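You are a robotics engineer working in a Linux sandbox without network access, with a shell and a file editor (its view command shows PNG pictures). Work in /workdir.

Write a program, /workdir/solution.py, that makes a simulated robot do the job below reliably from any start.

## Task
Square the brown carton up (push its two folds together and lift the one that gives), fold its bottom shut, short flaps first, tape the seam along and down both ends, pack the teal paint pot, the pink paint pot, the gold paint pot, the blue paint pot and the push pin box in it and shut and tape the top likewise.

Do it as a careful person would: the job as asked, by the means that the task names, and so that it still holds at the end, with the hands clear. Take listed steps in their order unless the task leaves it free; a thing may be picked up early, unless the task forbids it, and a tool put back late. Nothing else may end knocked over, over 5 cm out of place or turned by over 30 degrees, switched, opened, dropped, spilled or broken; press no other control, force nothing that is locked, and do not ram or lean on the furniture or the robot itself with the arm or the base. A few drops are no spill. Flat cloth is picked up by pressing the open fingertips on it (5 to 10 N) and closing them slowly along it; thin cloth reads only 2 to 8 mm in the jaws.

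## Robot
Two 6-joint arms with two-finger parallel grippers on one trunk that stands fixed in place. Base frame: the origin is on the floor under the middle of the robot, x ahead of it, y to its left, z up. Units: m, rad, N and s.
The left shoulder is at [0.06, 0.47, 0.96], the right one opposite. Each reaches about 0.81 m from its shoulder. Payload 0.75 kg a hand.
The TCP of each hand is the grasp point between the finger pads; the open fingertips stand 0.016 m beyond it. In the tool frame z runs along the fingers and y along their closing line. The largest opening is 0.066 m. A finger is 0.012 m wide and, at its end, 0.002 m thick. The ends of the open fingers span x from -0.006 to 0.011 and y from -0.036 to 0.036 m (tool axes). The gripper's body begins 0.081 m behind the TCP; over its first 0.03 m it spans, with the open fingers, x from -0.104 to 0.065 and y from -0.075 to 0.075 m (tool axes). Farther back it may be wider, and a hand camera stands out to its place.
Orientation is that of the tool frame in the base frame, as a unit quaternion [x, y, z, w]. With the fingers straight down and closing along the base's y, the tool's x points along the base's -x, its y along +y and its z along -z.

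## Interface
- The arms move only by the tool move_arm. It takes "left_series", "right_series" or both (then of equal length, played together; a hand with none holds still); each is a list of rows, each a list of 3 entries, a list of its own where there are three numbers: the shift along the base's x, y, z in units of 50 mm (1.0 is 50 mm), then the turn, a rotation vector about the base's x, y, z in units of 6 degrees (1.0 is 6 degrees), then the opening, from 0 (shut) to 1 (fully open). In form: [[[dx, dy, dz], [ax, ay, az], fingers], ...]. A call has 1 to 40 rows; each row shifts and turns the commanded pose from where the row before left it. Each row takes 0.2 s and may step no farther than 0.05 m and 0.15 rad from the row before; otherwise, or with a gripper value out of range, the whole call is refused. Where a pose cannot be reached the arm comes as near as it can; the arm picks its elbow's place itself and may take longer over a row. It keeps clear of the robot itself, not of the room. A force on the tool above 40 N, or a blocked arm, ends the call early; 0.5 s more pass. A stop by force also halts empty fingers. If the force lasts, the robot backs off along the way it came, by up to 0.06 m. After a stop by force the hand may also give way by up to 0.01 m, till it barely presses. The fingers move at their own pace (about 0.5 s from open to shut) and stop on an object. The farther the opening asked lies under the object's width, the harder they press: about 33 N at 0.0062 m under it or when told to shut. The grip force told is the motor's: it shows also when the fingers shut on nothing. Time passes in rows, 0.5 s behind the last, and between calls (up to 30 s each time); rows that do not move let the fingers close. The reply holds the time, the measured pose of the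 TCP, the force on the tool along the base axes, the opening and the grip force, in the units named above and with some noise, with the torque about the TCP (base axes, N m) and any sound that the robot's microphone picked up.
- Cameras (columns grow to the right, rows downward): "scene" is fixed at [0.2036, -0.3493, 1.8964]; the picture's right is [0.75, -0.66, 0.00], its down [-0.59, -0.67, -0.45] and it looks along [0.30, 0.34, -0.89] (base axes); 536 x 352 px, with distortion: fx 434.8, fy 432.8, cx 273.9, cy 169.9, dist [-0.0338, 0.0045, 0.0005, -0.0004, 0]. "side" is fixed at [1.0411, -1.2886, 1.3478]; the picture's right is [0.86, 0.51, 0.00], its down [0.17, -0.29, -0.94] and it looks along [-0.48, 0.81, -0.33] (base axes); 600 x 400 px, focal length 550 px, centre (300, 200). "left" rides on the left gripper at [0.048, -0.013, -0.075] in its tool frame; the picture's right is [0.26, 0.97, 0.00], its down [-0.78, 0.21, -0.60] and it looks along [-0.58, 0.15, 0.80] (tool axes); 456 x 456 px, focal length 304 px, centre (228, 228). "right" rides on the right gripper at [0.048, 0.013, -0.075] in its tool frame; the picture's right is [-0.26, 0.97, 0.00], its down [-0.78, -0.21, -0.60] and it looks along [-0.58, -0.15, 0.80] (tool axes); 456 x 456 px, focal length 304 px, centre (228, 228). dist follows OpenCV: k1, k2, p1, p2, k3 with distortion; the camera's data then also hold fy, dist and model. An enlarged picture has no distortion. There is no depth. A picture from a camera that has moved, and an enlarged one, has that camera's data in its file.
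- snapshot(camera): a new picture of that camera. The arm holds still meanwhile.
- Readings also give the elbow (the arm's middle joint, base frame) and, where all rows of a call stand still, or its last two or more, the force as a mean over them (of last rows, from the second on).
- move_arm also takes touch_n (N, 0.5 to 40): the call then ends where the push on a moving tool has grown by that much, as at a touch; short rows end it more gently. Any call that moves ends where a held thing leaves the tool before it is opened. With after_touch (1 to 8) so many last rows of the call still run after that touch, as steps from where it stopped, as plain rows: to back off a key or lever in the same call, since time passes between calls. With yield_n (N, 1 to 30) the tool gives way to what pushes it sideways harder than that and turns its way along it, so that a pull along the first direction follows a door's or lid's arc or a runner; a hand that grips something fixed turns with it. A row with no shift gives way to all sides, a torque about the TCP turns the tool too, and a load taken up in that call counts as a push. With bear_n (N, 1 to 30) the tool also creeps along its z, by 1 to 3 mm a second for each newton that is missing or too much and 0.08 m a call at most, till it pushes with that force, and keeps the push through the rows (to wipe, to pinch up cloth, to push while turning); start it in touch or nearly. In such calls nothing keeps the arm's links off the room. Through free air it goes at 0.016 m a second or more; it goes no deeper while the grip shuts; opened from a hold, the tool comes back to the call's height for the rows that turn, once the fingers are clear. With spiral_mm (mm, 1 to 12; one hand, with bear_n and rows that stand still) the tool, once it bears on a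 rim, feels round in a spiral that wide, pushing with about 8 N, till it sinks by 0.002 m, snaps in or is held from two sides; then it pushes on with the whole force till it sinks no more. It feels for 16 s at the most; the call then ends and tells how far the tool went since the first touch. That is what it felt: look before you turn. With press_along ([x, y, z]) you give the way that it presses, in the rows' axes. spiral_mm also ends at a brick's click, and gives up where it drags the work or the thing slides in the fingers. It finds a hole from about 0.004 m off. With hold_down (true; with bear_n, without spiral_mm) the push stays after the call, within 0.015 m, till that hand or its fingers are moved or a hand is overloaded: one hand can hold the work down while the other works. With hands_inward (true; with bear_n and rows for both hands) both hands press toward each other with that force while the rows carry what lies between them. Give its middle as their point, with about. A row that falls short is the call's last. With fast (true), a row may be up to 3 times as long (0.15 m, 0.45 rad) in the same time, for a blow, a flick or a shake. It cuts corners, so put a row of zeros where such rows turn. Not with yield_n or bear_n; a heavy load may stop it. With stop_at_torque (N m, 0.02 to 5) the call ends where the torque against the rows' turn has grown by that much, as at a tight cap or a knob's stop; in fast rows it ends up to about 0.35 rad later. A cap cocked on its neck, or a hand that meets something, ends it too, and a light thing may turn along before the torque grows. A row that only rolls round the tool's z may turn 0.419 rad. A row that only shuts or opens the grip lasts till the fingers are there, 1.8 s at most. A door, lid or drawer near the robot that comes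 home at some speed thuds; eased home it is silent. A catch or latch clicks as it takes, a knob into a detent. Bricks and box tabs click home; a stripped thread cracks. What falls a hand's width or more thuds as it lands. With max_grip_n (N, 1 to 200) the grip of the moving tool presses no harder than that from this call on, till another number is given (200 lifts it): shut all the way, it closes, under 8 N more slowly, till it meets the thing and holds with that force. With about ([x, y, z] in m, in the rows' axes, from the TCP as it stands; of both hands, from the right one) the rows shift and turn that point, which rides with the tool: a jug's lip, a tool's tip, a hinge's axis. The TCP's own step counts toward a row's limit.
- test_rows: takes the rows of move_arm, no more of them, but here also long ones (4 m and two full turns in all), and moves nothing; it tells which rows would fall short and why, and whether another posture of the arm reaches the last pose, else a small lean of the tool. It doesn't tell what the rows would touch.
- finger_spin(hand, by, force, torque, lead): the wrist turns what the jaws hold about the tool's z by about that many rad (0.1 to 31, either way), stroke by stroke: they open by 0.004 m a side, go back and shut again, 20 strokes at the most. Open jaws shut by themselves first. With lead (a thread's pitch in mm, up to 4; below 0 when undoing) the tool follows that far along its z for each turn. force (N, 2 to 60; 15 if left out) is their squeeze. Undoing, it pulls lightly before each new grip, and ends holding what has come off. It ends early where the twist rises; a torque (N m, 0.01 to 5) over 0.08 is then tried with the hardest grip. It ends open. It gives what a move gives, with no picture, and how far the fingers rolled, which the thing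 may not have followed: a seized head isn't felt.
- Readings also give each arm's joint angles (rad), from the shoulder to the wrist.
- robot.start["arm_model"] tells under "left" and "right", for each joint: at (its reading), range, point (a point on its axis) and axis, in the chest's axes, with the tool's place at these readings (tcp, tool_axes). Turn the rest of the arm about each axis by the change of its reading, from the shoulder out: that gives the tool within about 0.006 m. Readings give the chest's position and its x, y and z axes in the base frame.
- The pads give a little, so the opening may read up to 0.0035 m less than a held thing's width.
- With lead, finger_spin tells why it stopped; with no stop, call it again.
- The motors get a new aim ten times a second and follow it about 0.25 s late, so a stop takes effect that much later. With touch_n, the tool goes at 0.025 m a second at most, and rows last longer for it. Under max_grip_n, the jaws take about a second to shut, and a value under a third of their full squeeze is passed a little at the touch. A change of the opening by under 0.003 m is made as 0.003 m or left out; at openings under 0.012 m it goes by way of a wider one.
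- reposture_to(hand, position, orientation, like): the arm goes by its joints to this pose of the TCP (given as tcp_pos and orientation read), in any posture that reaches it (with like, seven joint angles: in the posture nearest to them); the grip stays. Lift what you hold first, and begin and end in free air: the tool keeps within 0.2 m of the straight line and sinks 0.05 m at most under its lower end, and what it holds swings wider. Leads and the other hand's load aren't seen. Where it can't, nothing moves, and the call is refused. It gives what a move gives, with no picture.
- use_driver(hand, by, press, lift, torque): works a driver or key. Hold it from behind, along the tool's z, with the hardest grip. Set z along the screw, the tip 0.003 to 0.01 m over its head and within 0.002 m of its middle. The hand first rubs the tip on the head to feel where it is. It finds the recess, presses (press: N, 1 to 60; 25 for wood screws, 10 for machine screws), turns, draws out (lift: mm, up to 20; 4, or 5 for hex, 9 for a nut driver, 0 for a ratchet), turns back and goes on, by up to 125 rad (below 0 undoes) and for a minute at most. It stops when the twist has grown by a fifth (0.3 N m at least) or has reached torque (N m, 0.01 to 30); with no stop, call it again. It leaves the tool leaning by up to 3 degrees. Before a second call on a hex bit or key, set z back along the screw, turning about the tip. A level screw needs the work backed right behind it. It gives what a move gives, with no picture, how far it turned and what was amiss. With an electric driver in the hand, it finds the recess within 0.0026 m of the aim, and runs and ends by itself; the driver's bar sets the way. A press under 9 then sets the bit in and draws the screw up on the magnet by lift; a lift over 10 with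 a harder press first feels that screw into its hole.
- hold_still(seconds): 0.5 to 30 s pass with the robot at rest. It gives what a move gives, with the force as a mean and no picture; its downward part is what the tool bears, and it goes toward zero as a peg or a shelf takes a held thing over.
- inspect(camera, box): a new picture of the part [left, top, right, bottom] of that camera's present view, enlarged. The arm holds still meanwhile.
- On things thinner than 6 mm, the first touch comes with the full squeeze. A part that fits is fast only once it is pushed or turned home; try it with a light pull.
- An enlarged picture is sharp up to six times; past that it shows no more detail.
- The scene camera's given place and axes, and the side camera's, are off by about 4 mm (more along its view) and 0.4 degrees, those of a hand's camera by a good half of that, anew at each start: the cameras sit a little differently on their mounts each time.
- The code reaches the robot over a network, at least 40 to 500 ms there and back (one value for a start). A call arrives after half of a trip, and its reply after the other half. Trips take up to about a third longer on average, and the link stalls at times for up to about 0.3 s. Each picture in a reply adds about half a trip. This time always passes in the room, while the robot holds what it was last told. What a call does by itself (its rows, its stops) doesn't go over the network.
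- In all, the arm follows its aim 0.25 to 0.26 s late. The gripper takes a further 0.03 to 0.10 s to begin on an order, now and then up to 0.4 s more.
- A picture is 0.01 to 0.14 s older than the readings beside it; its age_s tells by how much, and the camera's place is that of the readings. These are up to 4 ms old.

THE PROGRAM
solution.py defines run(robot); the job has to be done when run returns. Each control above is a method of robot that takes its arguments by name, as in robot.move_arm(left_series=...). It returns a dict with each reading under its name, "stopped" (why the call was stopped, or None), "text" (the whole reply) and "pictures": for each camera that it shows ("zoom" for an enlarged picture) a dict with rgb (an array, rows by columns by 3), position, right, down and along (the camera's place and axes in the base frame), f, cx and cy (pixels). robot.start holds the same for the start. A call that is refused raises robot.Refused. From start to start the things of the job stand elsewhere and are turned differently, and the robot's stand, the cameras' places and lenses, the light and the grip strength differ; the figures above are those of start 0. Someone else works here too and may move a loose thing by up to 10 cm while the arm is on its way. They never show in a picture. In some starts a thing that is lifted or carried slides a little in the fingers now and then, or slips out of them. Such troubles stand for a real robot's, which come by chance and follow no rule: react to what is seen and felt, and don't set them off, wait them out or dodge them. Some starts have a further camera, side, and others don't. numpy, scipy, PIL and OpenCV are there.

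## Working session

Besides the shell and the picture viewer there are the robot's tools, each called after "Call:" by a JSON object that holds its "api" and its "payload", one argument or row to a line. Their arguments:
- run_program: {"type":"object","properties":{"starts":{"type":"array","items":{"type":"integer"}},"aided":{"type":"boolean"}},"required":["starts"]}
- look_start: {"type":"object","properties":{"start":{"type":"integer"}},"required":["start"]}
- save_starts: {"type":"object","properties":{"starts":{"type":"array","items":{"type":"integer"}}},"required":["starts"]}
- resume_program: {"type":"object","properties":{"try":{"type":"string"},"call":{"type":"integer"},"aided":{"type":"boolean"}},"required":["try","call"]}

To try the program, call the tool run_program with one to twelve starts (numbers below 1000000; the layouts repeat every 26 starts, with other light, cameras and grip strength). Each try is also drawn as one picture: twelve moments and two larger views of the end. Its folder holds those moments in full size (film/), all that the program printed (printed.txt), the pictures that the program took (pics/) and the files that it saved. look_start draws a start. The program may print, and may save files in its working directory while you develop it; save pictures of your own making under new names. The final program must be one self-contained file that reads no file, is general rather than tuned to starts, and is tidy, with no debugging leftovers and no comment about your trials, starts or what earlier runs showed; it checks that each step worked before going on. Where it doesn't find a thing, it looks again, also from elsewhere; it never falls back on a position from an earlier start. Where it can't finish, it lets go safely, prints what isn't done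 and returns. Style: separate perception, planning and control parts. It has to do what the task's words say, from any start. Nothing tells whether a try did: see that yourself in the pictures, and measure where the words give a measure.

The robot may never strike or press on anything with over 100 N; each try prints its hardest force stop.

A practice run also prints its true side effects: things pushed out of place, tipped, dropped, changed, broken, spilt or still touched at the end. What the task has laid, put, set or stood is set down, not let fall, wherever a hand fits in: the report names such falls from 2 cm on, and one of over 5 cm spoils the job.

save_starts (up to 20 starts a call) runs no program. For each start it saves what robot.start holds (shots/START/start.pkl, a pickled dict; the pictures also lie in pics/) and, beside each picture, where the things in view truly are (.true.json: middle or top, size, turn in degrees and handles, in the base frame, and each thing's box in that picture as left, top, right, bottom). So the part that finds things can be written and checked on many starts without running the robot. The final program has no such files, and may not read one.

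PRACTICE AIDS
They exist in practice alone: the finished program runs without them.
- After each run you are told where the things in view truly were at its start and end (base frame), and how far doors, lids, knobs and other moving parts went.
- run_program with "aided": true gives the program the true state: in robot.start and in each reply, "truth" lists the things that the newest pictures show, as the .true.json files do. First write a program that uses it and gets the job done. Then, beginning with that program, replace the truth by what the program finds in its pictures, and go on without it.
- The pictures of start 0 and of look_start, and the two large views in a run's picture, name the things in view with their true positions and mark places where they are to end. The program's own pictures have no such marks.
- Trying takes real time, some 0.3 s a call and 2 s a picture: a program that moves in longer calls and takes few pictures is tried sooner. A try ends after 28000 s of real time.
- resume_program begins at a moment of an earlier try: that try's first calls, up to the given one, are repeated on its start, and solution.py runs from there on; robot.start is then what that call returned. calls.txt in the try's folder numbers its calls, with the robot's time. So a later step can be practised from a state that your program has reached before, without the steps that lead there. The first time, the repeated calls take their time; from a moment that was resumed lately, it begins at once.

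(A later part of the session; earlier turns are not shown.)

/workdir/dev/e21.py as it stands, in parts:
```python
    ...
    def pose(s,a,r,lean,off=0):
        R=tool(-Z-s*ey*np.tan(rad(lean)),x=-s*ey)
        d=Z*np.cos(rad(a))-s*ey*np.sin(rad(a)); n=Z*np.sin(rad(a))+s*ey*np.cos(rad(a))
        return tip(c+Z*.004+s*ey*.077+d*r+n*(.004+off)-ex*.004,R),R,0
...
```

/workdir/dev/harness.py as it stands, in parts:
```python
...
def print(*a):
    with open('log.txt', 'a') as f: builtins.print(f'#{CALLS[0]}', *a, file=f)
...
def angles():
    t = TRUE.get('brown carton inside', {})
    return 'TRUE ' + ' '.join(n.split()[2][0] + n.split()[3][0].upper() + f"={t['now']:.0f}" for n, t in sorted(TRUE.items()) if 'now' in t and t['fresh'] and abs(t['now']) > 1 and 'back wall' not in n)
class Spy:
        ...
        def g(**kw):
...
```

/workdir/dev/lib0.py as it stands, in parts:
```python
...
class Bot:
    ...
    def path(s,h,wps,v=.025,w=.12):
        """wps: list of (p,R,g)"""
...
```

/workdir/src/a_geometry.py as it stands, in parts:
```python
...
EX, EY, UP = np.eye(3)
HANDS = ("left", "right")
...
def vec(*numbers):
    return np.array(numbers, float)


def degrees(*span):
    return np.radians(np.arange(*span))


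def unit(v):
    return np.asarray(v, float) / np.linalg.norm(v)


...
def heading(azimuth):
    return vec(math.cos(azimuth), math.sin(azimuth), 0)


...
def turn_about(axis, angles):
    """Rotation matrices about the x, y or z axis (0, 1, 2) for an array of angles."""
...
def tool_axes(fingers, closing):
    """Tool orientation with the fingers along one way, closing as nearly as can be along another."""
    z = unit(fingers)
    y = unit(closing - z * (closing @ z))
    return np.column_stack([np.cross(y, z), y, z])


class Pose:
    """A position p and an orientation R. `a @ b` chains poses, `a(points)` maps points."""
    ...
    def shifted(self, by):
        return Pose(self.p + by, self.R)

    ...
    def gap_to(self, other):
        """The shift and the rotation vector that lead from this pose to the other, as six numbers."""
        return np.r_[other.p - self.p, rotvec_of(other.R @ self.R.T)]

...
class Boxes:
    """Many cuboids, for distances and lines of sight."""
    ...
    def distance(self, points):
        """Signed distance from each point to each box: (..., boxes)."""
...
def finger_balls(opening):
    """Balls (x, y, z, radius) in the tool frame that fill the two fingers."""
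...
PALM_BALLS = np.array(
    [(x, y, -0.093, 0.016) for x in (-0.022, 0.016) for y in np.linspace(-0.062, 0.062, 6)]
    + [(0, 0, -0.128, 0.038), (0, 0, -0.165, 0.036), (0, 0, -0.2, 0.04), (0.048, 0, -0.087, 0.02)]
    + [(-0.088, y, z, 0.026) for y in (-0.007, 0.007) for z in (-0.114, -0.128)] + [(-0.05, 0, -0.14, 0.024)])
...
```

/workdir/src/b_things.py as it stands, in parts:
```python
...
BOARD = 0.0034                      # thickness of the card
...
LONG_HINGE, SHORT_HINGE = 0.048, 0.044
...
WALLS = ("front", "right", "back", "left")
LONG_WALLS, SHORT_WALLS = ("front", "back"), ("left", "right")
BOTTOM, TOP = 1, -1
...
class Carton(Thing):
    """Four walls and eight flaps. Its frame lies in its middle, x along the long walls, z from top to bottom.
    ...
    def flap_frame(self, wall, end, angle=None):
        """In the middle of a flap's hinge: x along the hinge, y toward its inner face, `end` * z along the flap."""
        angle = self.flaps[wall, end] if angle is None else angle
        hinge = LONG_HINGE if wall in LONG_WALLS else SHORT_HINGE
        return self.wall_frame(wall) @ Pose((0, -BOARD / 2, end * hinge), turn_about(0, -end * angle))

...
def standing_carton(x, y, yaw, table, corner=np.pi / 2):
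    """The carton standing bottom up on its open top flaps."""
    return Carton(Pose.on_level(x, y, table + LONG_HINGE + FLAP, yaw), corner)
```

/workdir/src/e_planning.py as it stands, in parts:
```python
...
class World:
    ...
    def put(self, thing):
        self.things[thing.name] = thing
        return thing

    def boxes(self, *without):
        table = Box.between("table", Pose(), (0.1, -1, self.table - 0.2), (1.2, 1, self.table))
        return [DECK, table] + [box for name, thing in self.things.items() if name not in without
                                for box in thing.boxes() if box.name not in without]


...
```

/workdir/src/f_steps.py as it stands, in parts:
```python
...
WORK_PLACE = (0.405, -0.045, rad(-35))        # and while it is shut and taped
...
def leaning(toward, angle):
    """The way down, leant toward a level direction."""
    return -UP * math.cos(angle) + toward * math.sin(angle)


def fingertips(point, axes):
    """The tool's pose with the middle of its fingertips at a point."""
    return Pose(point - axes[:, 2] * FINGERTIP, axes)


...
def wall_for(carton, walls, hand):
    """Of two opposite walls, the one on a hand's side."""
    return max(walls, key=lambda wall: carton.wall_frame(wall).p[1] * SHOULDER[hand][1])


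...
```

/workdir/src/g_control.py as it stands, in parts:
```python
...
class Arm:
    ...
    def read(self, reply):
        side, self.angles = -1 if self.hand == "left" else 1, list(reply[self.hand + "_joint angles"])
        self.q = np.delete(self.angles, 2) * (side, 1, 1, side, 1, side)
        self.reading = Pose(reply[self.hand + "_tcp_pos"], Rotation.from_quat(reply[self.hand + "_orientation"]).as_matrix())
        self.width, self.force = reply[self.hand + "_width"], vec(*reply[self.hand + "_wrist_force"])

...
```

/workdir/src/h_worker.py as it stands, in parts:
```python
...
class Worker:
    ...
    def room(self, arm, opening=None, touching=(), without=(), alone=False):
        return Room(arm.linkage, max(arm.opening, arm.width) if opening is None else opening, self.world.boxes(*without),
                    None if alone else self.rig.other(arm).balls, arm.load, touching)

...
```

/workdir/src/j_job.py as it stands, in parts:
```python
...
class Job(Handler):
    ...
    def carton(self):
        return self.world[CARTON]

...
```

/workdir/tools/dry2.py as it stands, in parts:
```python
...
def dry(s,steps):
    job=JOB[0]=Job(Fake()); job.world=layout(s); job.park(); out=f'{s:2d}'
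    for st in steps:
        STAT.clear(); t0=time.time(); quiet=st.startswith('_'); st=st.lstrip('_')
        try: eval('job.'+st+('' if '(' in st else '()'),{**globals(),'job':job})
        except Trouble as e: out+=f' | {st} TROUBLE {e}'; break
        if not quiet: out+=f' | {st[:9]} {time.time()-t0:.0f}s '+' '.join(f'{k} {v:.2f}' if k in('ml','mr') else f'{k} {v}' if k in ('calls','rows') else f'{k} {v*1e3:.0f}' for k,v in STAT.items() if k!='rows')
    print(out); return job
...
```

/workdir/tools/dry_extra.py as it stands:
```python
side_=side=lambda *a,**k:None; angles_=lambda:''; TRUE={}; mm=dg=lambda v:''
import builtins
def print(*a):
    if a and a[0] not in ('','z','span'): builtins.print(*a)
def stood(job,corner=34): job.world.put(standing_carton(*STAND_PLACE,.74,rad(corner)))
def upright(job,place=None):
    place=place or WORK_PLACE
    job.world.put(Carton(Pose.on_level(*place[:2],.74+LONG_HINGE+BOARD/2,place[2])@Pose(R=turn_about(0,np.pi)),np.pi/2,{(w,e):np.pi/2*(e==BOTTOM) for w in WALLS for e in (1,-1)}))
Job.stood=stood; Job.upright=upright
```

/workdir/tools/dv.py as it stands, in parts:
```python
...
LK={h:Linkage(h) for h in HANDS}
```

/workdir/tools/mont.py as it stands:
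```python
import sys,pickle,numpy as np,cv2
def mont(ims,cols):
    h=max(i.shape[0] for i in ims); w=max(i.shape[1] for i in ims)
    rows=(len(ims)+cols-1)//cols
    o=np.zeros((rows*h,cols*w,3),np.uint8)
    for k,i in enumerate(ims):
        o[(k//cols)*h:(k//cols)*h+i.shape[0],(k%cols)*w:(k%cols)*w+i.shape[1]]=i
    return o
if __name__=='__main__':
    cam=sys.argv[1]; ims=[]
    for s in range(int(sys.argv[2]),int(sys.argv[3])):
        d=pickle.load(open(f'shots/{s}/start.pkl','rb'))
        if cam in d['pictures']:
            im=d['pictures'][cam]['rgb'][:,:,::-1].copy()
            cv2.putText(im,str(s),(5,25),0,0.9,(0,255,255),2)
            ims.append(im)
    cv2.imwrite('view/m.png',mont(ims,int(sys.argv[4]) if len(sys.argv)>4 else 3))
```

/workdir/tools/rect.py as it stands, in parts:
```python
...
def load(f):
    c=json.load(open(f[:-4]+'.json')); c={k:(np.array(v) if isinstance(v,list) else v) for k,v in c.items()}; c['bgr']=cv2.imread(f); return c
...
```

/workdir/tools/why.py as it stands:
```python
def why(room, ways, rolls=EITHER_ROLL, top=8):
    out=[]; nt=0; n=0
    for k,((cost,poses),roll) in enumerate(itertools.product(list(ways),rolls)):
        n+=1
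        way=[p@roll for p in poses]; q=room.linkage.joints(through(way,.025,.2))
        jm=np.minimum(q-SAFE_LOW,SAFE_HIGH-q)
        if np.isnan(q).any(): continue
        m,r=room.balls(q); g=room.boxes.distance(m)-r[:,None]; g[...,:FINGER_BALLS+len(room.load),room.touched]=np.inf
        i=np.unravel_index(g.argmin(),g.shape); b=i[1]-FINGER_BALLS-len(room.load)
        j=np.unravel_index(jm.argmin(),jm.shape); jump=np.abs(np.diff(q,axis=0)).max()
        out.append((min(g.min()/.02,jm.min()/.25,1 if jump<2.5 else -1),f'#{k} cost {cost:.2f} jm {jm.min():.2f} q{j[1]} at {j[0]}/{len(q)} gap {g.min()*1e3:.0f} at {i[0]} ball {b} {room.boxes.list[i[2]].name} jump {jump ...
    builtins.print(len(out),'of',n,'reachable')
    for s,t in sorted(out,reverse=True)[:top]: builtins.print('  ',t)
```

```bash
cd /workdir; python3 - <<'EOF'
import sys; sys.path.insert(0,'tools')
from mont import mont
import cv2
d='runs/085_start4/'
ims=[cv2.resize(cv2.imread(d+f),(440,440)) for f in ('pics/186_zoom.png','pics/205_zoom.png','fit_154_cart2.png','fit_161_cart2.png','fit_161_cart0.png','fit_161_cart1.png')]
cv2.imwrite('view/m.png',mont(ims,3))
EOF
```

```text
(no output)
```

View /workdir/view/m.png

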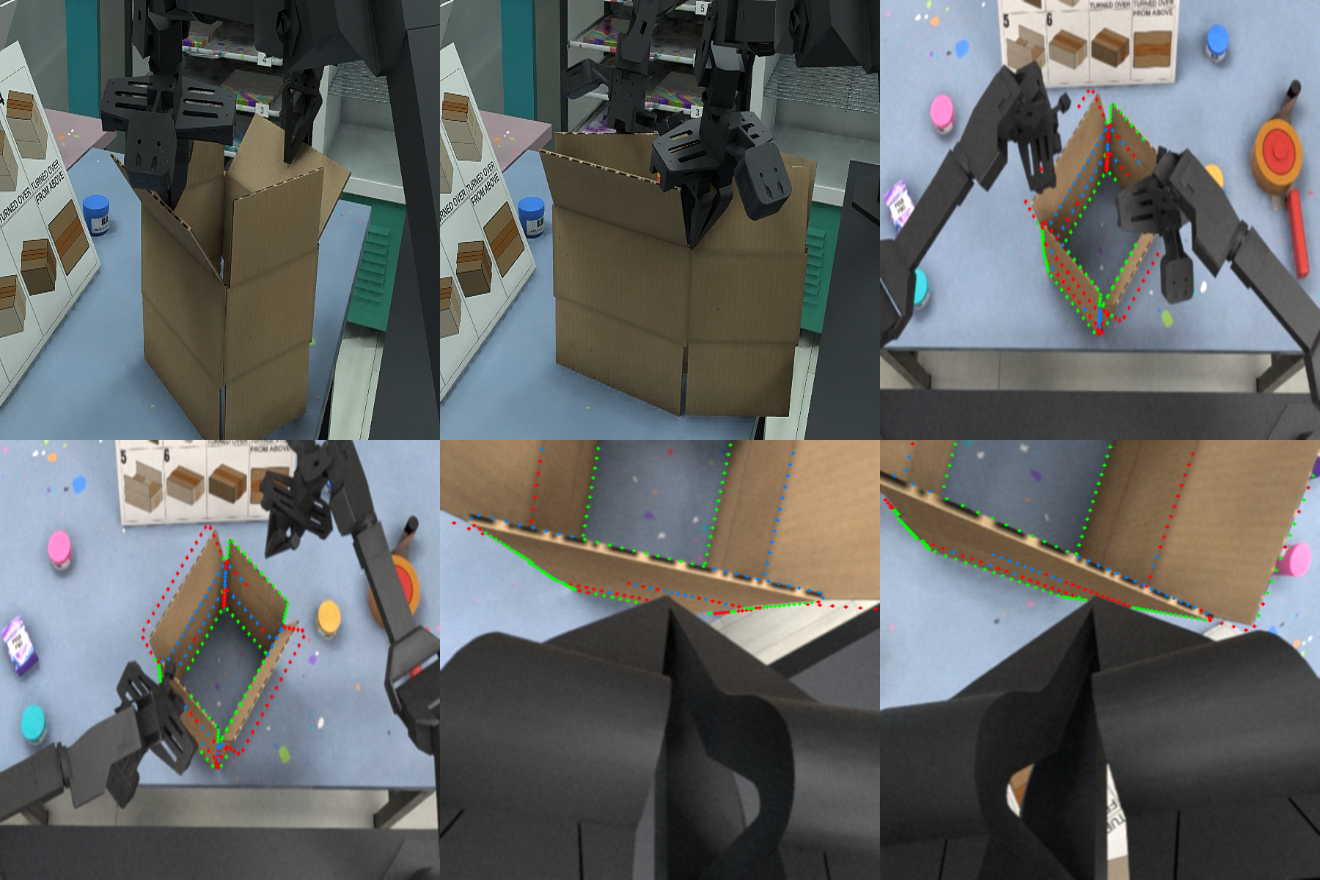

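```bash
cd /workdir; cat > tools/rec.py <<'EOF'
exec(open('/workdir/tools/dv.py').read())
R=pickle.load(open(sorted(glob.glob(f'runs/{sys.argv[1]}*'))[-1]+'/rec.pkl','rb'))
for n,h,goal,q,aim,hd,push,F,T,rows in R:
    if int(sys.argv[2])<=n<=int(sys.argv[3]):
        a,b=LK[h].pose(goal),LK[h].pose(q); g=a.gap_to(b)
        print(n,h[0],'goal',(a.p*1e3).round(0),'z',a.R[:,2].round(2),'y',a.R[:,1].round(2),'off',(g[:3]*1e3).round(1),np.degrees(g[3:]).round(1),'F',F.round(0),'rows',rows)
EOF
python3 tools/rec.py 085 146 148; python3 tools/rec.py 085 163 165; grep -l "14[0-9]\|150" dev/e2[0-9].py dev/e1[5-9].py; cat dev/e21.py | head -40
```

```text
146 l goal [ 416.    4. 1039.] z [ 0.1  -0.33 -0.94] y [-0.97 -0.26 -0.02] off [0.2 0.5 2.1] [-0.5 -0.4 -0.1] F [  9. -11.   4.] rows 1
146 r goal [ 370.  -97. 1036.] z [ 0.17  0.15 -0.97] y [ 0.24 -0.96 -0.11] off [ 0.7  0.6 -1.1] [ 0.1 -0.3 -0.1] F [-1. -2. -1.] rows 1
147 l goal [ 416.    4. 1039.] z [ 0.1  -0.33 -0.94] y [-0.97 -0.26 -0.02] off [-1.7  2.6  4.5] [-0.  -0.1 -0.2] F [-8. 10. -5.] rows 1
148 l goal [455.  62. 961.] z [ 0.11 -0.32 -0.94] y [-0.97 -0.26 -0.02] off [-22.2 -17.    9.8] [-1.3  0.2 -2.4] F [  4. -12.   4.] rows 18
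148 r goal [ 331. -154.  958.] z [ 0.16  0.15 -0.97] y [ 0.26 -0.96 -0.11] off [-0.9  6.8  6.6] [ 1.6 -1.2  0.2] F [ 5. 10.  4.] rows 18
163 l goal [ 290.   24. 1022.] z [ 0.39 -0.34 -0.85] y [-0.61 -0.79  0.04] off [ 0.6 -2.7 -0.8] [-0.1 -0.1  0.4] F [ 3. -8.  1.] rows 1
164 l goal [ 290.   24. 1022.] z [ 0.39 -0.34 -0.85] y [-0.61 -0.79  0.04] off [-0.8 -0.1 -0. ] [ 0.  -0.1  0.1] F [ 2. -8.  1.] rows 1
165 l goal [334. -11. 891.] z [ 0.17 -0.16 -0.97] y [-0.6  -0.8   0.02] off [  2.6 -13.3  40.6] [-4.5 -2.8 -0.5] F [-4.  6. 18.] rows 28
165 r goal [ 461. -113.  885.] z [ 0.03  0.28 -0.96] y [-0.15  0.95  0.27] off [ 8.7 -6.5  7. ] [ 0.9 -0.4 -1.6] F [12.  4.  3.] rows 28
dev/e29.py
def run(robot):
    b=Bot(robot,('035',112,20))
    Z=A([0,0,1.]); ex=A([1,0,0.]); ey=A([0,1,0.])
    c=A([.3765,.0035,.908])
    R=tool(-Z-ey*.1,x=-ey)
    def P(l,h,g=0): return tip(c+ex*(l-.004)+ey*.03+Z*h,R),R,g
    def pose(s,a,r,lean,off=0):
        R=tool(-Z-s*ey*np.tan(rad(lean)),x=-s*ey)
        d=Z*np.cos(rad(a))-s*ey*np.sin(rad(a)); n=Z*np.sin(rad(a))+s*ey*np.cos(rad(a))
        return tip(c+Z*.004+s*ey*.077+d*r+n*(.004+off)-ex*.004,R),R,0
    def up(p,h): return (p[0]+Z*h,p[1],p[2])
    w=.057
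    b.go('left',P(0,.05,w/.066))
    for h in (.015,.008,.001,-.006,-.013,-.02,-.027):
        b.go('left',P(0,h,w/.066),v=.006); b.angles()
        if w-b.w['left']>.0045:
            w-=.003; b.go('left',(None,None,w/.066)); b.angles()
    b.goq('right',*up(pose(-1,0,.055,55,.03),.03),branch=1)
    b.go('right',pose(-1,0,.055,55,.015))
    for a in (20,40,60):
        b.go('right',pose(-1,a,.05,55),v=.01); b.angles()
    b.zoom('side',c,.22); b.zoom('scene',c,.2)
    b.truth('carton','wall')
```

```bash
cd /workdir; for f in 16 17 18 19 20 27 28; do echo "--- e$f"; cat dev/e$f.py | cut -c1-200; done | head -150
```

```text
--- e16
def run(robot):
    b=Bot(robot,('032',104,20))
    Z=A([0,0,1.]); ex=A([1,0,0.]); ey=A([0,1,0.])
    c=A([.419,-.005,.908])
    b.go('right',(b.p['right']+A([-.03,-.15,.0]),),quiet=True)
    # creep test on the near short flap
    R=tool(-Z-ey*.14,x=-ey)
    def P(l,h,g=0): return tip(c+ex*l+ey*.01+Z*h,R),R,g
    b.goq('left',*P(-.06,.095),branch=1)
    b.go('left',P(-.055,.0),v=.012); b.angles()
    b.go('left',P(-.068,-.03),v=.012); b.angles()
    b.r.hold_still(seconds=30); b.angles()
    b.go('left',P(-.055,.05),v=.05); b.angles()
    b.go('left',*[P(-.068,-.03),P(-.055,.03)]*4,v=.03); b.angles()
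    b.go('left',P(0,.06,.6))
    b.go('left',P(0,.003,.6),v=.012); b.angles()
    for g in (.7,.8,.9):
        b.go('left',(None,None,g)); b.angles()
    b.zoom('scene',c,.13); b.snap('left')
    b.go('left',P(0,-.007,.87),P(0,-.017,.83),P(0,-.025,.8),v=.005); b.angles()
    b.zoom('scene',c,.13); b.snap('left'); b.zoom('side',c,.2)
    b.truth('carton','wall')
--- e17
def run(robot):
    b=Bot(robot,('033',111,20))
    Z=A([0,0,1.]); ex=A([1,0,0.]); ey=A([0,1,0.])
    R=tool(-Z-ey*.14,x=-ey)
    def P(l,h,g=0):
        c=A(b.T['inside']['top'])*[1,1,0]+[0,0,.908]
        return tip(c+ex*l+ey*.01+Z*h-A([.005,0,0]),R),R,g
    for t in (5,30,90,180):
        b.go('left',P(-.06,.04),P(-.06,0),P(-.078,-.036),v=.012); b.angles()
        for k in range(max(1,t//30)): b.r.hold_still(seconds=min(t,30))
        b.angles()
        b.go('left',P(-.06,0),P(-.06,.05),v=.02); b.angles()
    b.r.hold_still(seconds=30); b.angles()
--- e18
def run(robot):
    b=Bot(robot,('033',111,20))
    Z=A([0,0,1.]); ex=A([1,0,0.]); ey=A([0,1,0.])
    c=A([.3765,.0035,.908])
    R=tool(-Z-ey*.1,x=-ey)
    def P(l,h,g=0): return tip(c+ex*(l-.004)+ey*.018+Z*h,R),R,g
    b.go('left',P(-.03,.05,0),P(0,.05,.6))
    b.go('left',P(0,.003,.6),v=.012); b.angles()
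    for g in (.7,.8,.9):
        b.go('left',(None,None,g)); b.angles()
    b.zoom('scene',c,.13); b.snap('left')
    b.go('left',P(0,-.007,.87),P(0,-.017,.83),P(0,-.025,.8),v=.005); b.angles()
    b.zoom('scene',c,.13); b.snap('left'); b.zoom('side',c,.2)
    b.truth('carton','wall')
--- e19
def run(robot):
    b=Bot(robot,('035',112,20))
    Z=A([0,0,1.]); ex=A([1,0,0.]); ey=A([0,1,0.])
    c=A([.3765,.0035,.908])
    R=tool(-Z-ey*.1,x=-ey)
    def P(l,h,g=0): return tip(c+ex*(l-.004)+ey*.018+Z*h,R),R,g
    print('A: force-limited opening')
    b.go('left',P(0,.013,.6),v=.012); b.angles()
    b.go('left',(None,None,1),max_grip_n=4); b.r.hold_still(seconds=1); b.show('left'); b.angles()
    b.go('left',P(0,-.005,1),v=.005); b.angles()
    b.go('left',P(0,-.02,1),v=.005); b.angles()
    b.go('left',P(0,.05,.6),v=.02,max_grip_n=200); b.angles()
    for w in (.82,.7):
        print('B: fixed',w)
        b.go('left',P(0,.04,w))
        for h in (.005,-.01,-.02,-.03):
            b.go('left',P(0,h,w),v=.006); b.angles()
        b.go('left',P(0,.05,.6),v=.02); b.angles()
--- e20
def run(robot):
    b=Bot(robot,('035',112,20))
    Z=A([0,0,1.]); ex=A([1,0,0.]); ey=A([0,1,0.])
    c=A([.3765,.0035,.908])
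    R=tool(-Z-ey*.12,x=-ey)
    def P(l,h,g=0): return tip(c+ex*(l-.004)+ey*.03+Z*h,R),R,g
    def pose(s,a,r,lean,off=0):
        R=tool(-Z-s*ey*np.tan(rad(lean)),x=-s*ey)
        d=Z*np.cos(rad(a))-s*ey*np.sin(rad(a)); n=Z*np.sin(rad(a))+s*ey*np.cos(rad(a))
        return tip(c+Z*.004+s*ey*.077+d*r+n*(.004+off)-ex*.004,R),R,0
    def up(p,h): return (p[0]+Z*h,p[1],p[2])
    b.go('left',P(0,.04,.8))
    for h,w in ((.012,.8),(0,.75),(-.012,.69),(-.022,.64)):
        b.go('left',P(0,h,w),v=.006); b.angles()
    b.goq('right',*up(pose(-1,0,.055,55,.03),.03),branch=1)
    b.go('right',pose(-1,0,.055,55,.015))
    for a in (15,30,45,55):
        b.go('right',pose(-1,a,.05,55),v=.01); b.angles()
    b.zoom('side',c,.22); b.zoom('scene',c,.2)
    b.go('left',P(0,-.01,.4),P(0,.03,.3),(P(0,.085,0)[0]+ey*.03,tool(-Z-ey*.4,x=-ey),0)); b.angles()
    b.go('left',up(pose(1,0,.055,35,.03),.04),pose(1,0,.055,35,.015))
    for a,a2 in ((15,55),(35,55),(55,55),(75,75),(95,95),(110,110)):
        b.go2([pose(1,a,.05,35)],[pose(-1,a2,.05,40)],v=.01); b.angles()
    b.r.hold_still(seconds=5)
    b.zoom('side',c,.22)
    b.go2([up(pose(1,60,.05,35,.03),.02)],[up(pose(-1,60,.05,35,.03),.02)],quiet=True); b.angles()
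    b.zoom('side',c,.22)
    b.truth('carton','wall')
--- e27
def run(robot):
    b=Bot(robot,('045',189,20))
    b.snap('scene'); r,G=inhand(b); b.angles()
    c,L,W=box(b); m=-L
    B=np.c_[L,W,Z]
    e=b.cmd['right'][0]-b.p['right']
    def to(l,z,psi,look=True):
        p,R=gp(b,c+L*l+Z*z,m,psi)
        b.go('right',(p+e,R),v=.006)
        if look:
            h=b.hold; b.zoom('side',c+L*.11,.12); r,G=inhand(b,False); print('    roller',((r-c)@B*1e3).round(0),'axis',(G[:,2]@B).round(2),'psi',round(deg(math.atan2(G[:,0]@m,-G[2,0]))),'hold',(b.hol
    to(.135,-.045,20); to(.115,-.045,20); to(.10,-.045,20); to(.10,-.01,20); to(.10,.008,10); to(.08,.0,0); to(.05,0,0)
    b.snap('left'); b.zoom('scene',c+L*.11,.15)
    to(.05,.05,0)
    b.snap('left'); b.zoom('scene',c+L*.11,.15)
--- e28
def run(robot):
    b=Bot(robot,('046',207,20))
    g=Gun(b); g.e=A([0,0,.015])
    for psi in (25,0):
        g.to((.085,.05,psi),v=.015); g.to((.085,.03,psi)); r=g.look()
        g.e=g.e-g.W*r[1]
        g.to((.085,-.012,psi)); b.r.hold_still(seconds=2); g.look()
        g.to((.04,-.012,psi)); g.look()
        g.to((.04,.05,psi)); g.look()
    g.to((.04,.05,0,-.15),v=.02)
    p,R=b.cmd['left']; b.go('left',(p+Z*.15,))
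    R=tool(-Z+ex*.2,x=ex)
    b.goq('left',A([.58,.12,1.0]),R,1,branch=1); b.snap('left')
```

```bash
cd /workdir; for r in 033 034 035 042; do d=$(ls -d runs/$r*); echo "== $d"; (cat $d/log.txt 2>/dev/null || cat $d/printed.txt) | cut -c1-150 | head -44; done
```

```text
== runs/033_start20
   q [-0.56  0.02  1.71 -0.12  1.09 -0.53] -> [-0.97  0.67  0.7  -0.08  1.66 -2.55]
#106 l p 367 5 1018 e 8 -2 -1 | 2 2 -1 F -9 13 -5 w 0.0
#107 l p 369 3 917 e 5 -4 -7 | 2 2 -0 F 8 -13 2 w 0.0
   ANG bB=-1.3 bT=1.0 bW=92.6 fB=-0.3 lB=97.2 lT=-0.6 lW=87.4 rB=66.9 rW=87.4 [0.418, -0.006, 0.906] 1.0
#108 l p 358 5 890 e 7 -2 -4 | 2 2 -0 F 7 -11 2 w 0.0
   ANG bB=-1.3 bT=1.4 bW=92.5 fB=-0.3 fT=1.0 lB=128.7 lT=-0.6 lW=87.5 rB=66.9 [0.418, -0.005, 0.906] 1.0
   ANG bB=-1.2 bT=1.4 bW=92.6 fB=-0.3 fT=1.0 lB=126.7 lT=-0.6 lW=87.4 rB=66.8 [0.416, -0.004, 0.906] 1.0
#110 l p 365 3 975 e 1 -4 1 | 2 2 -1 F -9 12 -3 w 0.0
   ANG bB=-1.2 bT=1.3 bW=92.5 fB=-0.3 lB=74.6 lT=-0.6 lW=87.5 rB=66.8 rW=87.5 [0.408, -0.003, 0.906] 1.0
#111 l p 365 3 952 e 1 -4 -2 | 2 2 -0 F -8 12 -3 w 0.0
   ANG bB=-1.2 bT=1.0 bW=92.6 fB=-0.3 fT=1.0 lB=74.4 lW=87.4 rB=66.7 rW=87.4 [0.373, 0.003, 0.906] 2.0
== runs/034_start20
#112 l p 302 13 889 e 12 -2 2 | 2 1 0 F 6 -6 4 w 0.0
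   ANG bB=-1.2 bT=1.0 bW=92.7 fB=-0.3 fT=1.0 lB=136.5 lT=-0.6 lW=87.3 rB=66.7 [0.37, 0.004, 0.906] 2.0
   ANG bB=-1.2 bT=1.0 bW=92.8 fB=-0.3 fT=1.0 lB=137.2 lT=-0.6 lW=87.2 rB=66.7 [0.37, 0.004, 0.906] 2.0
#114 l p 306 13 960 e 1 -3 -14 | 3 3 -1 F 0 0 -4 w 0.0
   ANG bB=-1.2 bT=1.0 bW=92.6 fB=-0.3 fT=0.9 lB=82.1 lT=-0.6 lW=87.4 rB=66.7 [0.36, 0.006, 0.906] 2.0
#115 l p 288 16 894 e 11 -3 6 | 2 1 0 F 3 -4 4 w 0.0
   ANG bB=-1.2 bT=0.7 bW=92.8 fB=-0.3 fT=0.9 lB=132.6 lT=-0.6 lW=87.2 rB=66.7 [0.356, 0.006, 0.906] 2.0
   ANG bB=-1.2 bT=0.7 bW=92.9 fB=-0.3 fT=0.9 lB=135.5 lT=-0.6 lW=87.1 rB=66.6 [0.356, 0.006, 0.906] 2.0
#117 l p 293 15 961 e 2 -3 -13 | 3 2 -1 F -0 0 -3 w 0.0
   ANG bB=-1.2 bT=0.9 bW=92.6 fB=-0.3 fT=0.8 lB=82.1 lT=-0.6 lW=87.4 rB=66.6 [0.348, 0.008, 0.906] 3.0
#118 l p 276 19 894 e 11 -1 6 | 1 1 0 F 3 -4 4 w 0.0
   ANG bB=-1.2 bT=0.6 bW=93.1 fB=-0.3 fT=0.8 lB=131.3 lT=-0.6 lW=86.9 rB=66.6 [0.343, 0.009, 0.906] 3.0
   ANG bB=-1.1 bT=0.7 bW=93.2 fB=-0.3 fT=0.7 lB=135.1 lT=-0.5 lW=86.8 rB=66.5 [0.341, 0.01, 0.906] 3.0
#122 l p 279 18 962 e 3 -4 -12 | 3 2 -1 F -1 0 -4 w 0.0
   ANG bB=-1.1 bT=0.8 bW=92.6 fB=-0.3 fT=0.7 lB=82.1 lT=-0.5 lW=87.4 rB=66.5 [0.335, 0.012, 0.906] 3.0
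#123 l p 262 22 896 e 10 -3 8 | 1 1 -0 F 3 -3 4 w 0.0
   ANG bB=-1.1 bT=0.8 bW=92.9 fB=-0.3 fT=0.7 lB=128.6 lT=-0.5 lW=87.1 rB=66.5 [0.327, 0.013, 0.908] 3.0
   ANG bB=-0.9 bT=0.8 bW=93.1 fB=-0.2 fT=0.5 lB=133.4 lT=-0.5 lW=86.9 rB=66.3 [0.325, 0.013, 0.908] 3.0
#130 l p 263 21 961 e 3 -4 -13 | 3 2 -1 F -1 1 -4 w 0.0
   ANG bB=-0.9 bT=1.2 bW=92.6 fB=-0.2 fT=0.5 lB=82.1 lT=-0.5 lW=87.4 rB=66.3 [0.316, 0.011, 0.906] -2.0
   ANG bB=-0.9 bT=1.2 bW=92.6 fB=-0.2 fT=0.5 lB=82.1 lT=-0.5 lW=87.4 rB=66.3 [0.316, 0.011, 0.906] -2.0
== runs/035_start20
#112 l p 376 20 973 e 3 -3 -1 | 2 2 -0 F -9 12 -4 w 40.1
#113 l p 376 19 923 e 4 -4 -4 | 2 2 -0 F 5 -8 2 w 39.9
   ANG bB=-1.2 bT=1.0 bW=92.7 fB=-0.3 fT=1.0 lB=74.4 lW=87.3 rB=67.9 rW=87.3 [0.374, 0.003, 0.906] 2.0
#114 l p 377 19 923 e 4 -4 -4 | 2 2 0 F 7 -12 6 w 44.5
   ANG bB=-1.2 bT=0.8 bW=92.7 fB=-0.3 fT=1.0 lB=74.1 lW=87.3 rB=68.1 rW=87.3 [0.376, 0.003, 0.906] 2.0
#115 l p 377 18 930 e 5 -5 3 | 1 1 0 F 3 -5 8 w 50.7
   ANG bB=-1.2 bT=0.5 bW=92.7 fB=-0.3 fT=1.3 lB=68.5 lW=87.3 rB=61.9 rW=87.3 [0.376, 0.002, 0.906] 2.0
#116 l p 378 17 938 e 6 -6 11 | 1 1 0 F 0 -1 6 w 58.3
   ANG bB=-1.2 bT=0.0 bW=92.8 fB=-0.3 fT=1.8 lB=62.5 lW=87.2 rB=55.2 rW=87.2 [0.376, 0.002, 0.906] 2.0
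#119 l p 379 13 926 e 6 -10 27 | -0 0 0 F 1 -3 20 w 47.9
   ANG bB=-1.2 bT=-2.5 bW=92.9 fB=-0.5 fT=2.9 lB=63.8 lW=87.1 rB=55.0 rW=87.1 [0.376, -0.002, 0.906] 2.0
      carton {'centre': [0.379, -0.079, 0.864], 'size': [0.21, 0.096, 0.004], 'yaw': 2.0, 'tilt': 90}
      back wall {'centre': [0.381, 0.075, 0.864], 'axis': [0.0, 0.0, 1.0], 'pivot': [0.486, 0.076, 0.864], 'now': 92.9}
      right wall {'centre': [0.487, 0.001, 0.864], 'axis': [0.0, 0.0, 1.0], 'pivot': [0.483, -0.074, 0.864], 'now': 87.1}
      left wall {'centre': [0.273, -0.005, 0.864], 'axis': [0.0, 0.0, 1.0], 'pivot': [0.277, 0.07, 0.864], 'now': 87.1}
== runs/042_start20
   q [-1.55  0.76  1.01  1.12  1.92 -1.02] -> [-0.71  0.19  1.55 -0.51  1.01 -2.14]
#153 l p 385 82 1023 e 7 -5 -4 | 2 2 -1 F 8 -6 1 w 0.0
   q [ 1.56 -0.08  2.32 -1.08  1.62  1.41] -> [0.7  0.27 1.44 0.54 1.1  2.04]
#154 r p 384 -78 1031 e -4 -1 3 | -3 2 1 F -8 -7 -2 w 0.0
#155 l p 387 73 985 e 8 -3 7 | 1 1 -1 F 2 -0 4 w 0.0
#155 r p 389 -68 989 e 3 -3 11 | -2 2 -0 F 1 0 3 w 0.0
#156 l p 385 57 963 e 5 1 0 | 2 2 -1 F -6 8 0 w 0.0
#156 r p 386 -52 967 e -0 -7 4 | -3 2 0 F -6 -7 -1 w 0.0
   ANG bB=42.8 bT=0.9 bW=90.2 fB=44.8 lB=86.5 lT=-0.6 lW=89.8 rB=86.3 rW=89.8 [0.42, 0.006, 0.906] 1.0
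#157 l p 386 46 951 e 5 1 3 | 2 2 -1 F -7 8 2 w 0.0
#157 r p 386 -42 954 e 1 -7 7 | -2 2 0 F -6 -8 2 w 0.0
   ANG bB=57.9 bT=0.9 bW=90.2 fB=61.4 lB=87.9 lT=-0.6 lW=89.8 rB=87.7 rW=89.8 [0.421, 0.006, 0.906] 1.0
#158 l p 390 41 940 e 9 -0 9 | 1 1 -0 F -1 4 6 w 0.0
#158 r p 390 -38 944 e 5 -7 13 | -2 1 -0 F 0 -3 7 w 0.0
   ANG bB=72.2 bT=0.8 bW=90.5 fB=76.1 lB=88.9 lT=-0.6 lW=89.5 rB=88.7 rW=89.5 [0.425, 0.006, 0.906] 1.0
#159 l p 390 39 927 e 9 -4 13 | 1 1 -0 F 1 1 8 w 0.0
#159 r p 390 -36 934 e 5 -3 20 | -1 1 -0 F 3 0 12 w 0.0
   ANG bB=88.8 bT=1.3 bW=90.6 fB=90.3 lB=90.0 lT=-0.6 lW=89.5 rB=90.0 rW=89.5 [0.424, 0.007, 0.906] 1.0
#160 l p 391 40 925 e 10 -8 23 | -0 1 -0 F 1 1 15 w 0.0
#160 r p 391 -36 933 e 5 2 31 | 0 0 0 F 1 -2 18 w 0.0
   ANG bB=90.3 bT=1.7 bW=90.6 fB=90.3 lB=90.0 lT=-0.6 lW=89.5 rB=90.0 rW=89.5 [0.424, 0.007, 0.906] 1.0
#162 l p 381 64 994 e 1 -5 -13 | 3 3 -1 F -0 0 -4 w 0.0
#162 r p 383 -58 999 e -3 -0 -9 | -3 3 1 F 0 1 -4 w 0.0
   ANG bB=51.1 bT=1.2 bW=90.5 fB=51.8 lB=87.4 lT=-0.6 lW=89.5 rB=87.4 rW=89.5 [0.419, 0.005, 0.906] 1.0
   q [0.73 0.32 1.44 0.54 1.04 2.05] -> [ 0.09 -0.05  2.01  0.    1.19  0.09]
#163 r p 380 -439 960 e 0 1 10 | -1 -0 -0 F 6 1 0 w 65.9
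      carton {'centre': [0.419, -0.071, 0.864], 'size': [0.21, 0.096, 0.004], 'yaw': 1.0, 'tilt': 90}
      back wall {'centre': [0.419, 0.082, 0.864], 'axis': [0.0, 0.0, 1.0], 'pivot': [0.524, 0.082, 0.864], 'now': 90.5}
      left wall {'centre': [0.312, 0.005, 0.864], 'axis': [0.0, 0.0, 1.0], 'pivot': [0.314, 0.08, 0.864], 'now': 89.5}
      right wall {'centre': [0.526, 0.007, 0.864], 'axis': [0.0, 0.0, 1.0], 'pivot': [0.524, -0.068, 0.864], 'now': 89.5}
   q [-0.74  0.25  1.54 -0.51  0.96 -2.15] -> [-1.14  0.57  0.97  0.4   1.43 -1.17]
#165 l p 363 3 1008 e 6 -2 -1 | 2 0 1 F -5 13 -5 w 65.9
#166 l p 364 1 978 e 7 -4 -0 | 2 -0 0 F 3 -5 3 w 65.9
#167 l p 362 7 957 e 12 -3 -1 | 2 -0 1 F 6 -11 4 w 65.9
   ANG bB=53.9 bT=1.3 bW=90.7 fB=67.0 lB=88.5 lT=-0.6 lW=89.3 rB=87.9 rW=89.3 [0.417, 0.005, 0.906] 0.0
#168 l p 361 7 945 e 11 -3 6 | 2 -1 1 F 5 -7 8 w 65.5
   ANG bB=69.6 bT=1.0 bW=90.8 fB=79.3 lB=89.1 lT=-0.6 lW=89.2 rB=88.9 rW=89.2 [0.417, 0.005, 0.906] 0.0
#169 l p 361 5 934 e 11 -4 15 | 1 -1 0 F 4 -6 12 w 65.0
   ANG bB=86.9 bT=0.9 bW=90.8 fB=90.0 lB=89.7 lT=-0.6 lW=89.2 rB=89.7 rW=89.2 [0.417, 0.005, 0.906] 0.0
#170 l p 361 2 933 e 10 -8 29 | -1 -2 0 F 2 -4 20 w 65.0
   ANG bB=90.3 bT=-1.9 bW=90.8 fB=90.3 lB=90.0 lT=-0.6 lW=89.2 rB=90.0 rW=89.2 [0.417, 0.001, 0.906] 0.0
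      carton {'centre': [0.418, -0.076, 0.864], 'size': [0.21, 0.096, 0.004], 'yaw': 0.0, 'tilt': 90}
      left wall {'centre': [0.311, 0.0, 0.864], 'axis': [0.0, 0.0, 1.0], 'pivot': [0.314, 0.075, 0.864], 'now': 89.2}
      back wall {'centre': [0.419, 0.078, 0.864], 'axis': [0.0, 0.0, 1.0], 'pivot': [0.524, 0.077, 0.864], 'now': 90.8}
```

```bash
cd /workdir; cat > /tmp/a.py <<'EOF'
exec(open('/workdir/tools/dv.py').read())
def region(splay_l,splay_s,height,drop):
    c=Carton(Pose((0,0,.74+LONG_HINGE+BOARD/2))@Pose(R=turn_about(0,np.pi)),np.pi/2,{(w,e):np.pi/2 if e==BOTTOM else -rad(splay_l if w in LONG_WALLS else splay_s) for w in WALLS for e in (1,-1)})
    B=Boxes([b for b in c.boxes() if not(isinstance(b.name,tuple) and b.name[1]==BOTTOM)])
    balls=np.vstack([finger_balls(.058),PALM_BALLS])
    Rs=[(az,lean,tool_axes(leaning(heading(rad(az)),rad(lean)),heading(rad(az+90)))) for az in range(0,360,15) for lean in range(-40,41,10)]
    M=np.array([balls[:,:3]@R.T for _,_,R in Rs])
    print('splay',splay_l,splay_s,'height',height,'drop',drop)
    for W in (0,.014,.028,.042):
        row=''
        for L in (0,.015,.03,.045,.06,.075):
            g=(B.distance(M+vec(L,W,.747+height+drop))-balls[:,3,None]).min((1,2)); k=g.argmax()
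            row+=f' {g[k]*1e3:4.0f}({Rs[k][0]:3d},{Rs[k][1]:3d}) n{(g>.003).sum():<3d}'
        print(f'W{W*1e3:3.0f}',row)
region(20,20,.036,.004); region(20,0,.036,.004); region(0,0,.036,.004); region(20,20,.040,.010);region(30,30,.036,.004)
EOF
OMP_NUM_THREADS=1 python3 /tmp/a.py
```

```text
splay 20 20 height 0.036 drop 0.004
W  0    11(  0,  0) n26    11(180,  0) n24    11(180,  0) n21     9(180,-10) n13     8(180,-10) n4      6(180,-20) n2  
W 14     8( 45, 10) n16     8( 45, 10) n16     8( 45, 10) n13     8( 45, 10) n8      6( 45, 20) n5      4( 15, 30) n2  
W 28     9( 60, 30) n13     9( 60, 30) n10     9( 60, 30) n7      9( 60, 30) n7      8( 45, 20) n5      4( 30, 30) n1  
W 42    15(105, 30) n7     15( 75, 30) n5     15( 75, 30) n4      8( 60, 30) n3      4( 60, 40) n2     -1( 45, 40) n0  
splay 20 0 height 0.036 drop 0.004
W  0     9(  0, 10) n16     9( 60, 10) n18     8(150,  0) n7      8(180,-10) n2      6(180,-20) n2      3(180,-30) n0  
W 14     8( 45, 10) n14     8( 45, 10) n10     8( 60, 20) n6      6(210,-10) n2      4( 15, 30) n2      2(195,-30) n0  
W 28     9(120, 20) n11     9( 60, 30) n7      9( 60, 30) n5      7( 45, 30) n3      5( 45, 30) n3      2(210,-30) n0  
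W 42    13( 75, 30) n5     15( 75, 30) n4      8( 60, 30) n3      4( 60, 40) n2      2( 45, 40) n0     -1( 45, 40) n0  
splay 0 0 height 0.036 drop 0.004
W  0    -3(  0, 10) n0     -3(  0, 10) n0     -3(  0, 20) n0     -3(  0, 40) n0     -3(  0, 40) n0     -3(  0, 40) n0  
W 14    -4(120, 20) n0     -4(120, 20) n0     -4( 60, 20) n0     -4( 45, 20) n0     -6( 15, 40) n0     -6( 15, 40) n0  
W 28     0( 45, 30) n0      0( 45, 30) n0      0( 45, 30) n0      0( 45, 30) n0      0( 45, 30) n0     -3( 30, 40) n0  
W 42    -3( 90, 10) n0     -3( 90, 10) n0     -3( 45, 40) n0     -3( 45, 40) n0     -3( 45, 40) n0     -3( 45, 40) n0  
splay 20 20 height 0.04 drop 0.01
W  0    14(  0,  0) n42    14(180,  0) n44    14(180,  0) n39    12(180,-10) n20    12(180,-10) n8     10(180,-20) n6  
W 14    12( 45, 10) n24    12( 45, 10) n23    12( 45, 10) n19    12( 45, 10) n14     9( 30, 20) n9      7( 15, 30) n4  
W 28    14( 60, 20) n17    14( 60, 20) n13    14( 60, 20) n9     14( 60, 20) n9     10( 45, 30) n6      5( 30, 30) n2  
W 42    15(105, 30) n12    15( 75, 30) n9     15( 75, 30) n7      9( 75, 30) n5      7( 60, 40) n2     -1( 45, 40) n0  
splay 30 30 height 0.036 drop 0.004
W  0    16(  0,  0) n44    16(180,  0) n45    16(180,  0) n42    14(180,-10) n28    14(180,-10) n9     10(180,-20) n4  
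W 14    15(135, 10) n34    15(135, 10) n33    15( 45, 10) n28    15( 45, 10) n19    10( 30, 20) n9      8( 15, 20) n4  
W 28    18(120, 20) n15    18( 60, 20) n12    18( 60, 20) n10    14( 60, 20) n8      9( 45, 30) n5      5( 30, 30) n1  
W 42    15(105, 30) n15    15( 75, 30) n12    15( 75, 30) n9     10( 75, 30) n6      7( 60, 40) n2     -1( 45, 40) n0  
```

```bash
cd /workdir; cat > /tmp/a.py <<'EOF'
import sys; sys.argv=['x']; __name__='x'
exec(open('/workdir/tools/dry2.py').read()); exec(open('/workdir/tools/why.py').read())
job=dry(4,['_make_room'])
def fw(carton, wall, angles, lever):
    end, side = carton.upper_end, np.sign(angles[-1] - angles[0])
    along, inward = carton.flap_frame(wall, end, 0).R.T[:2]
    flaps = [carton.flap_frame(wall, end, angle) for angle in angles]
    for lean, skew, roll in itertools.product((20,8), (0, -8, 8, -16, 16), degrees(0, 180, 22.5)):
        poses = []
        for angle, flap in zip(angles, flaps):
            fingers = unit(leaning(inward, min(rad(lean), rad(160) - angle)) + along * math.tan(rad(skew)))
            axes = tool_axes(fingers, along) @ turn_about(2, roll)
            stand_off = BOARD / 2 + np.abs(flap.R[:, 1] @ axes) @ (0.006, 0.002, 0)
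            poses.append(fingertips(flap((0, -side * stand_off, end * lever)), axes))
        yield abs(lean - 20) / 60 + abs(skew) / 70, [poses[0].shifted(UP * 0.06)] + poses
for place in [WORK_PLACE,(.39,-.055,rad(-38)),(.40,-.02,rad(-60))]:
  for lever in (.044,.038):
    job.world.put(standing_carton(*place,.74))
    for hand in HANDS:
        walls=SHORT_WALLS;arm=job.rig.arms[hand]; w=wall_for(job.carton,walls,hand)
        builtins.print(np.round(place[:2],2),round(math.degrees(place[2])),lever,hand,w,end=' ')
        why(job.room(arm,0,walls,[(w,1) for w in walls],True),fw(job.carton,w,np.linspace(rad(-25),rad(148),12),lever),top=2)
EOF
OMP_NUM_THREADS=1 python3 /tmp/a.py
```

```text
 4
[ 0.4  -0.04] -35 0.044 left left 160 of 160 reachable
   #45 cost 0.11 jm 0.57 q4 at 13/15 gap 9 at 14 ball 15 ('back', 1) jump 0.2
   #6 cost 0.00 jm 0.43 q5 at 3/15 gap 7 at 14 ball 16 ('back', 1) jump 0.2
[ 0.4  -0.04] -35 0.044 right right 32 of 160 reachable
   #152 cost 0.43 jm 0.20 q5 at 9/15 gap -0 at 14 ball 20 ('front', 1) jump 0.1
   #72 cost 0.23 jm 0.23 q5 at 0/15 gap -1 at 14 ball 20 ('front', 1) jump 0.1
[ 0.4  -0.04] -35 0.038 left left 160 of 160 reachable
   #6 cost 0.00 jm 0.43 q5 at 3/15 gap 11 at 14 ball 16 ('back', 1) jump 0.2
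   #11 cost 0.00 jm 0.58 q1 at 14/15 gap 11 at 14 ball 18 ('front', 1) jump 0.2
[ 0.4  -0.04] -35 0.038 right right 38 of 160 reachable
   #72 cost 0.23 jm 0.24 q5 at 0/15 gap 3 at 14 ball 12 ('front', 1) jump 0.1
   #152 cost 0.43 jm 0.21 q5 at 9/15 gap 3 at 14 ball 12 ('front', 1) jump 0.1
[ 0.39 -0.06] -38 0.044 left left 160 of 160 reachable
   #45 cost 0.11 jm 0.57 q4 at 13/15 gap 9 at 13 ball 15 ('back', 1) jump 0.2
   #11 cost 0.00 jm 0.57 q1 at 14/15 gap 7 at 14 ball 18 ('front', 1) jump 0.2
[ 0.39 -0.06] -38 0.044 right right 64 of 160 reachable
   #45 cost 0.11 jm 0.12 q2 at 0/15 gap 9 at 14 ball 15 ('front', 1) jump 0.1
   #120 cost 0.31 jm 0.10 q5 at 10/15 gap 4 at 14 ball 16 ('front', 1) jump 0.1
[ 0.39 -0.06] -38 0.038 left left 160 of 160 reachable
   #11 cost 0.00 jm 0.58 q1 at 14/15 gap 11 at 14 ball 18 ('front', 1) jump 0.2
   #6 cost 0.00 jm 0.47 q5 at 3/15 gap 11 at 14 ball 16 ('back', 1) jump 0.2
[ 0.39 -0.06] -38 0.038 right right 64 of 160 reachable
   #45 cost 0.11 jm 0.17 q2 at 0/15 gap 9 at 14 ball 15 ('front', 1) jump 0.1
   #39 cost 0.11 jm 0.18 q2 at 0/15 gap 5 at 11 ball 15 ('front', 1) jump 0.1
[ 0.4  -0.02] -60 0.044 left left 160 of 160 reachable
   #45 cost 0.11 jm 0.32 q5 at 3/15 gap 9 at 14 ball 15 ('back', 1) jump 0.2
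   #20 cost 0.11 jm 0.54 q4 at 13/15 gap 9 at 13 ball 15 ('front', 1) jump 0.2
[ 0.4  -0.02] -60 0.044 right right 112 of 160 reachable
   #45 cost 0.11 jm 0.58 q1 at 14/15 gap 9 at 13 ball 15 ('front', 1) jump 0.2
   #11 cost 0.00 jm 0.39 q2 at 0/15 gap 7 at 14 ball 18 ('back', 1) jump 0.1
[ 0.4  -0.02] -60 0.038 left left 160 of 160 reachable
   #11 cost 0.00 jm 0.55 q4 at 13/15 gap 11 at 14 ball 18 ('front', 1) jump 0.2
   #6 cost 0.00 jm 0.55 q4 at 13/15 gap 11 at 14 ball 16 ('back', 1) jump 0.2
[ 0.4  -0.02] -60 0.038 right right 118 of 160 reachable
   #11 cost 0.00 jm 0.41 q2 at 0/15 gap 11 at 14 ball 18 ('back', 1) jump 0.1
   #6 cost 0.00 jm 0.15 q5 at 14/15 gap 11 at 14 ball 16 ('front', 1) jump 0.1
```

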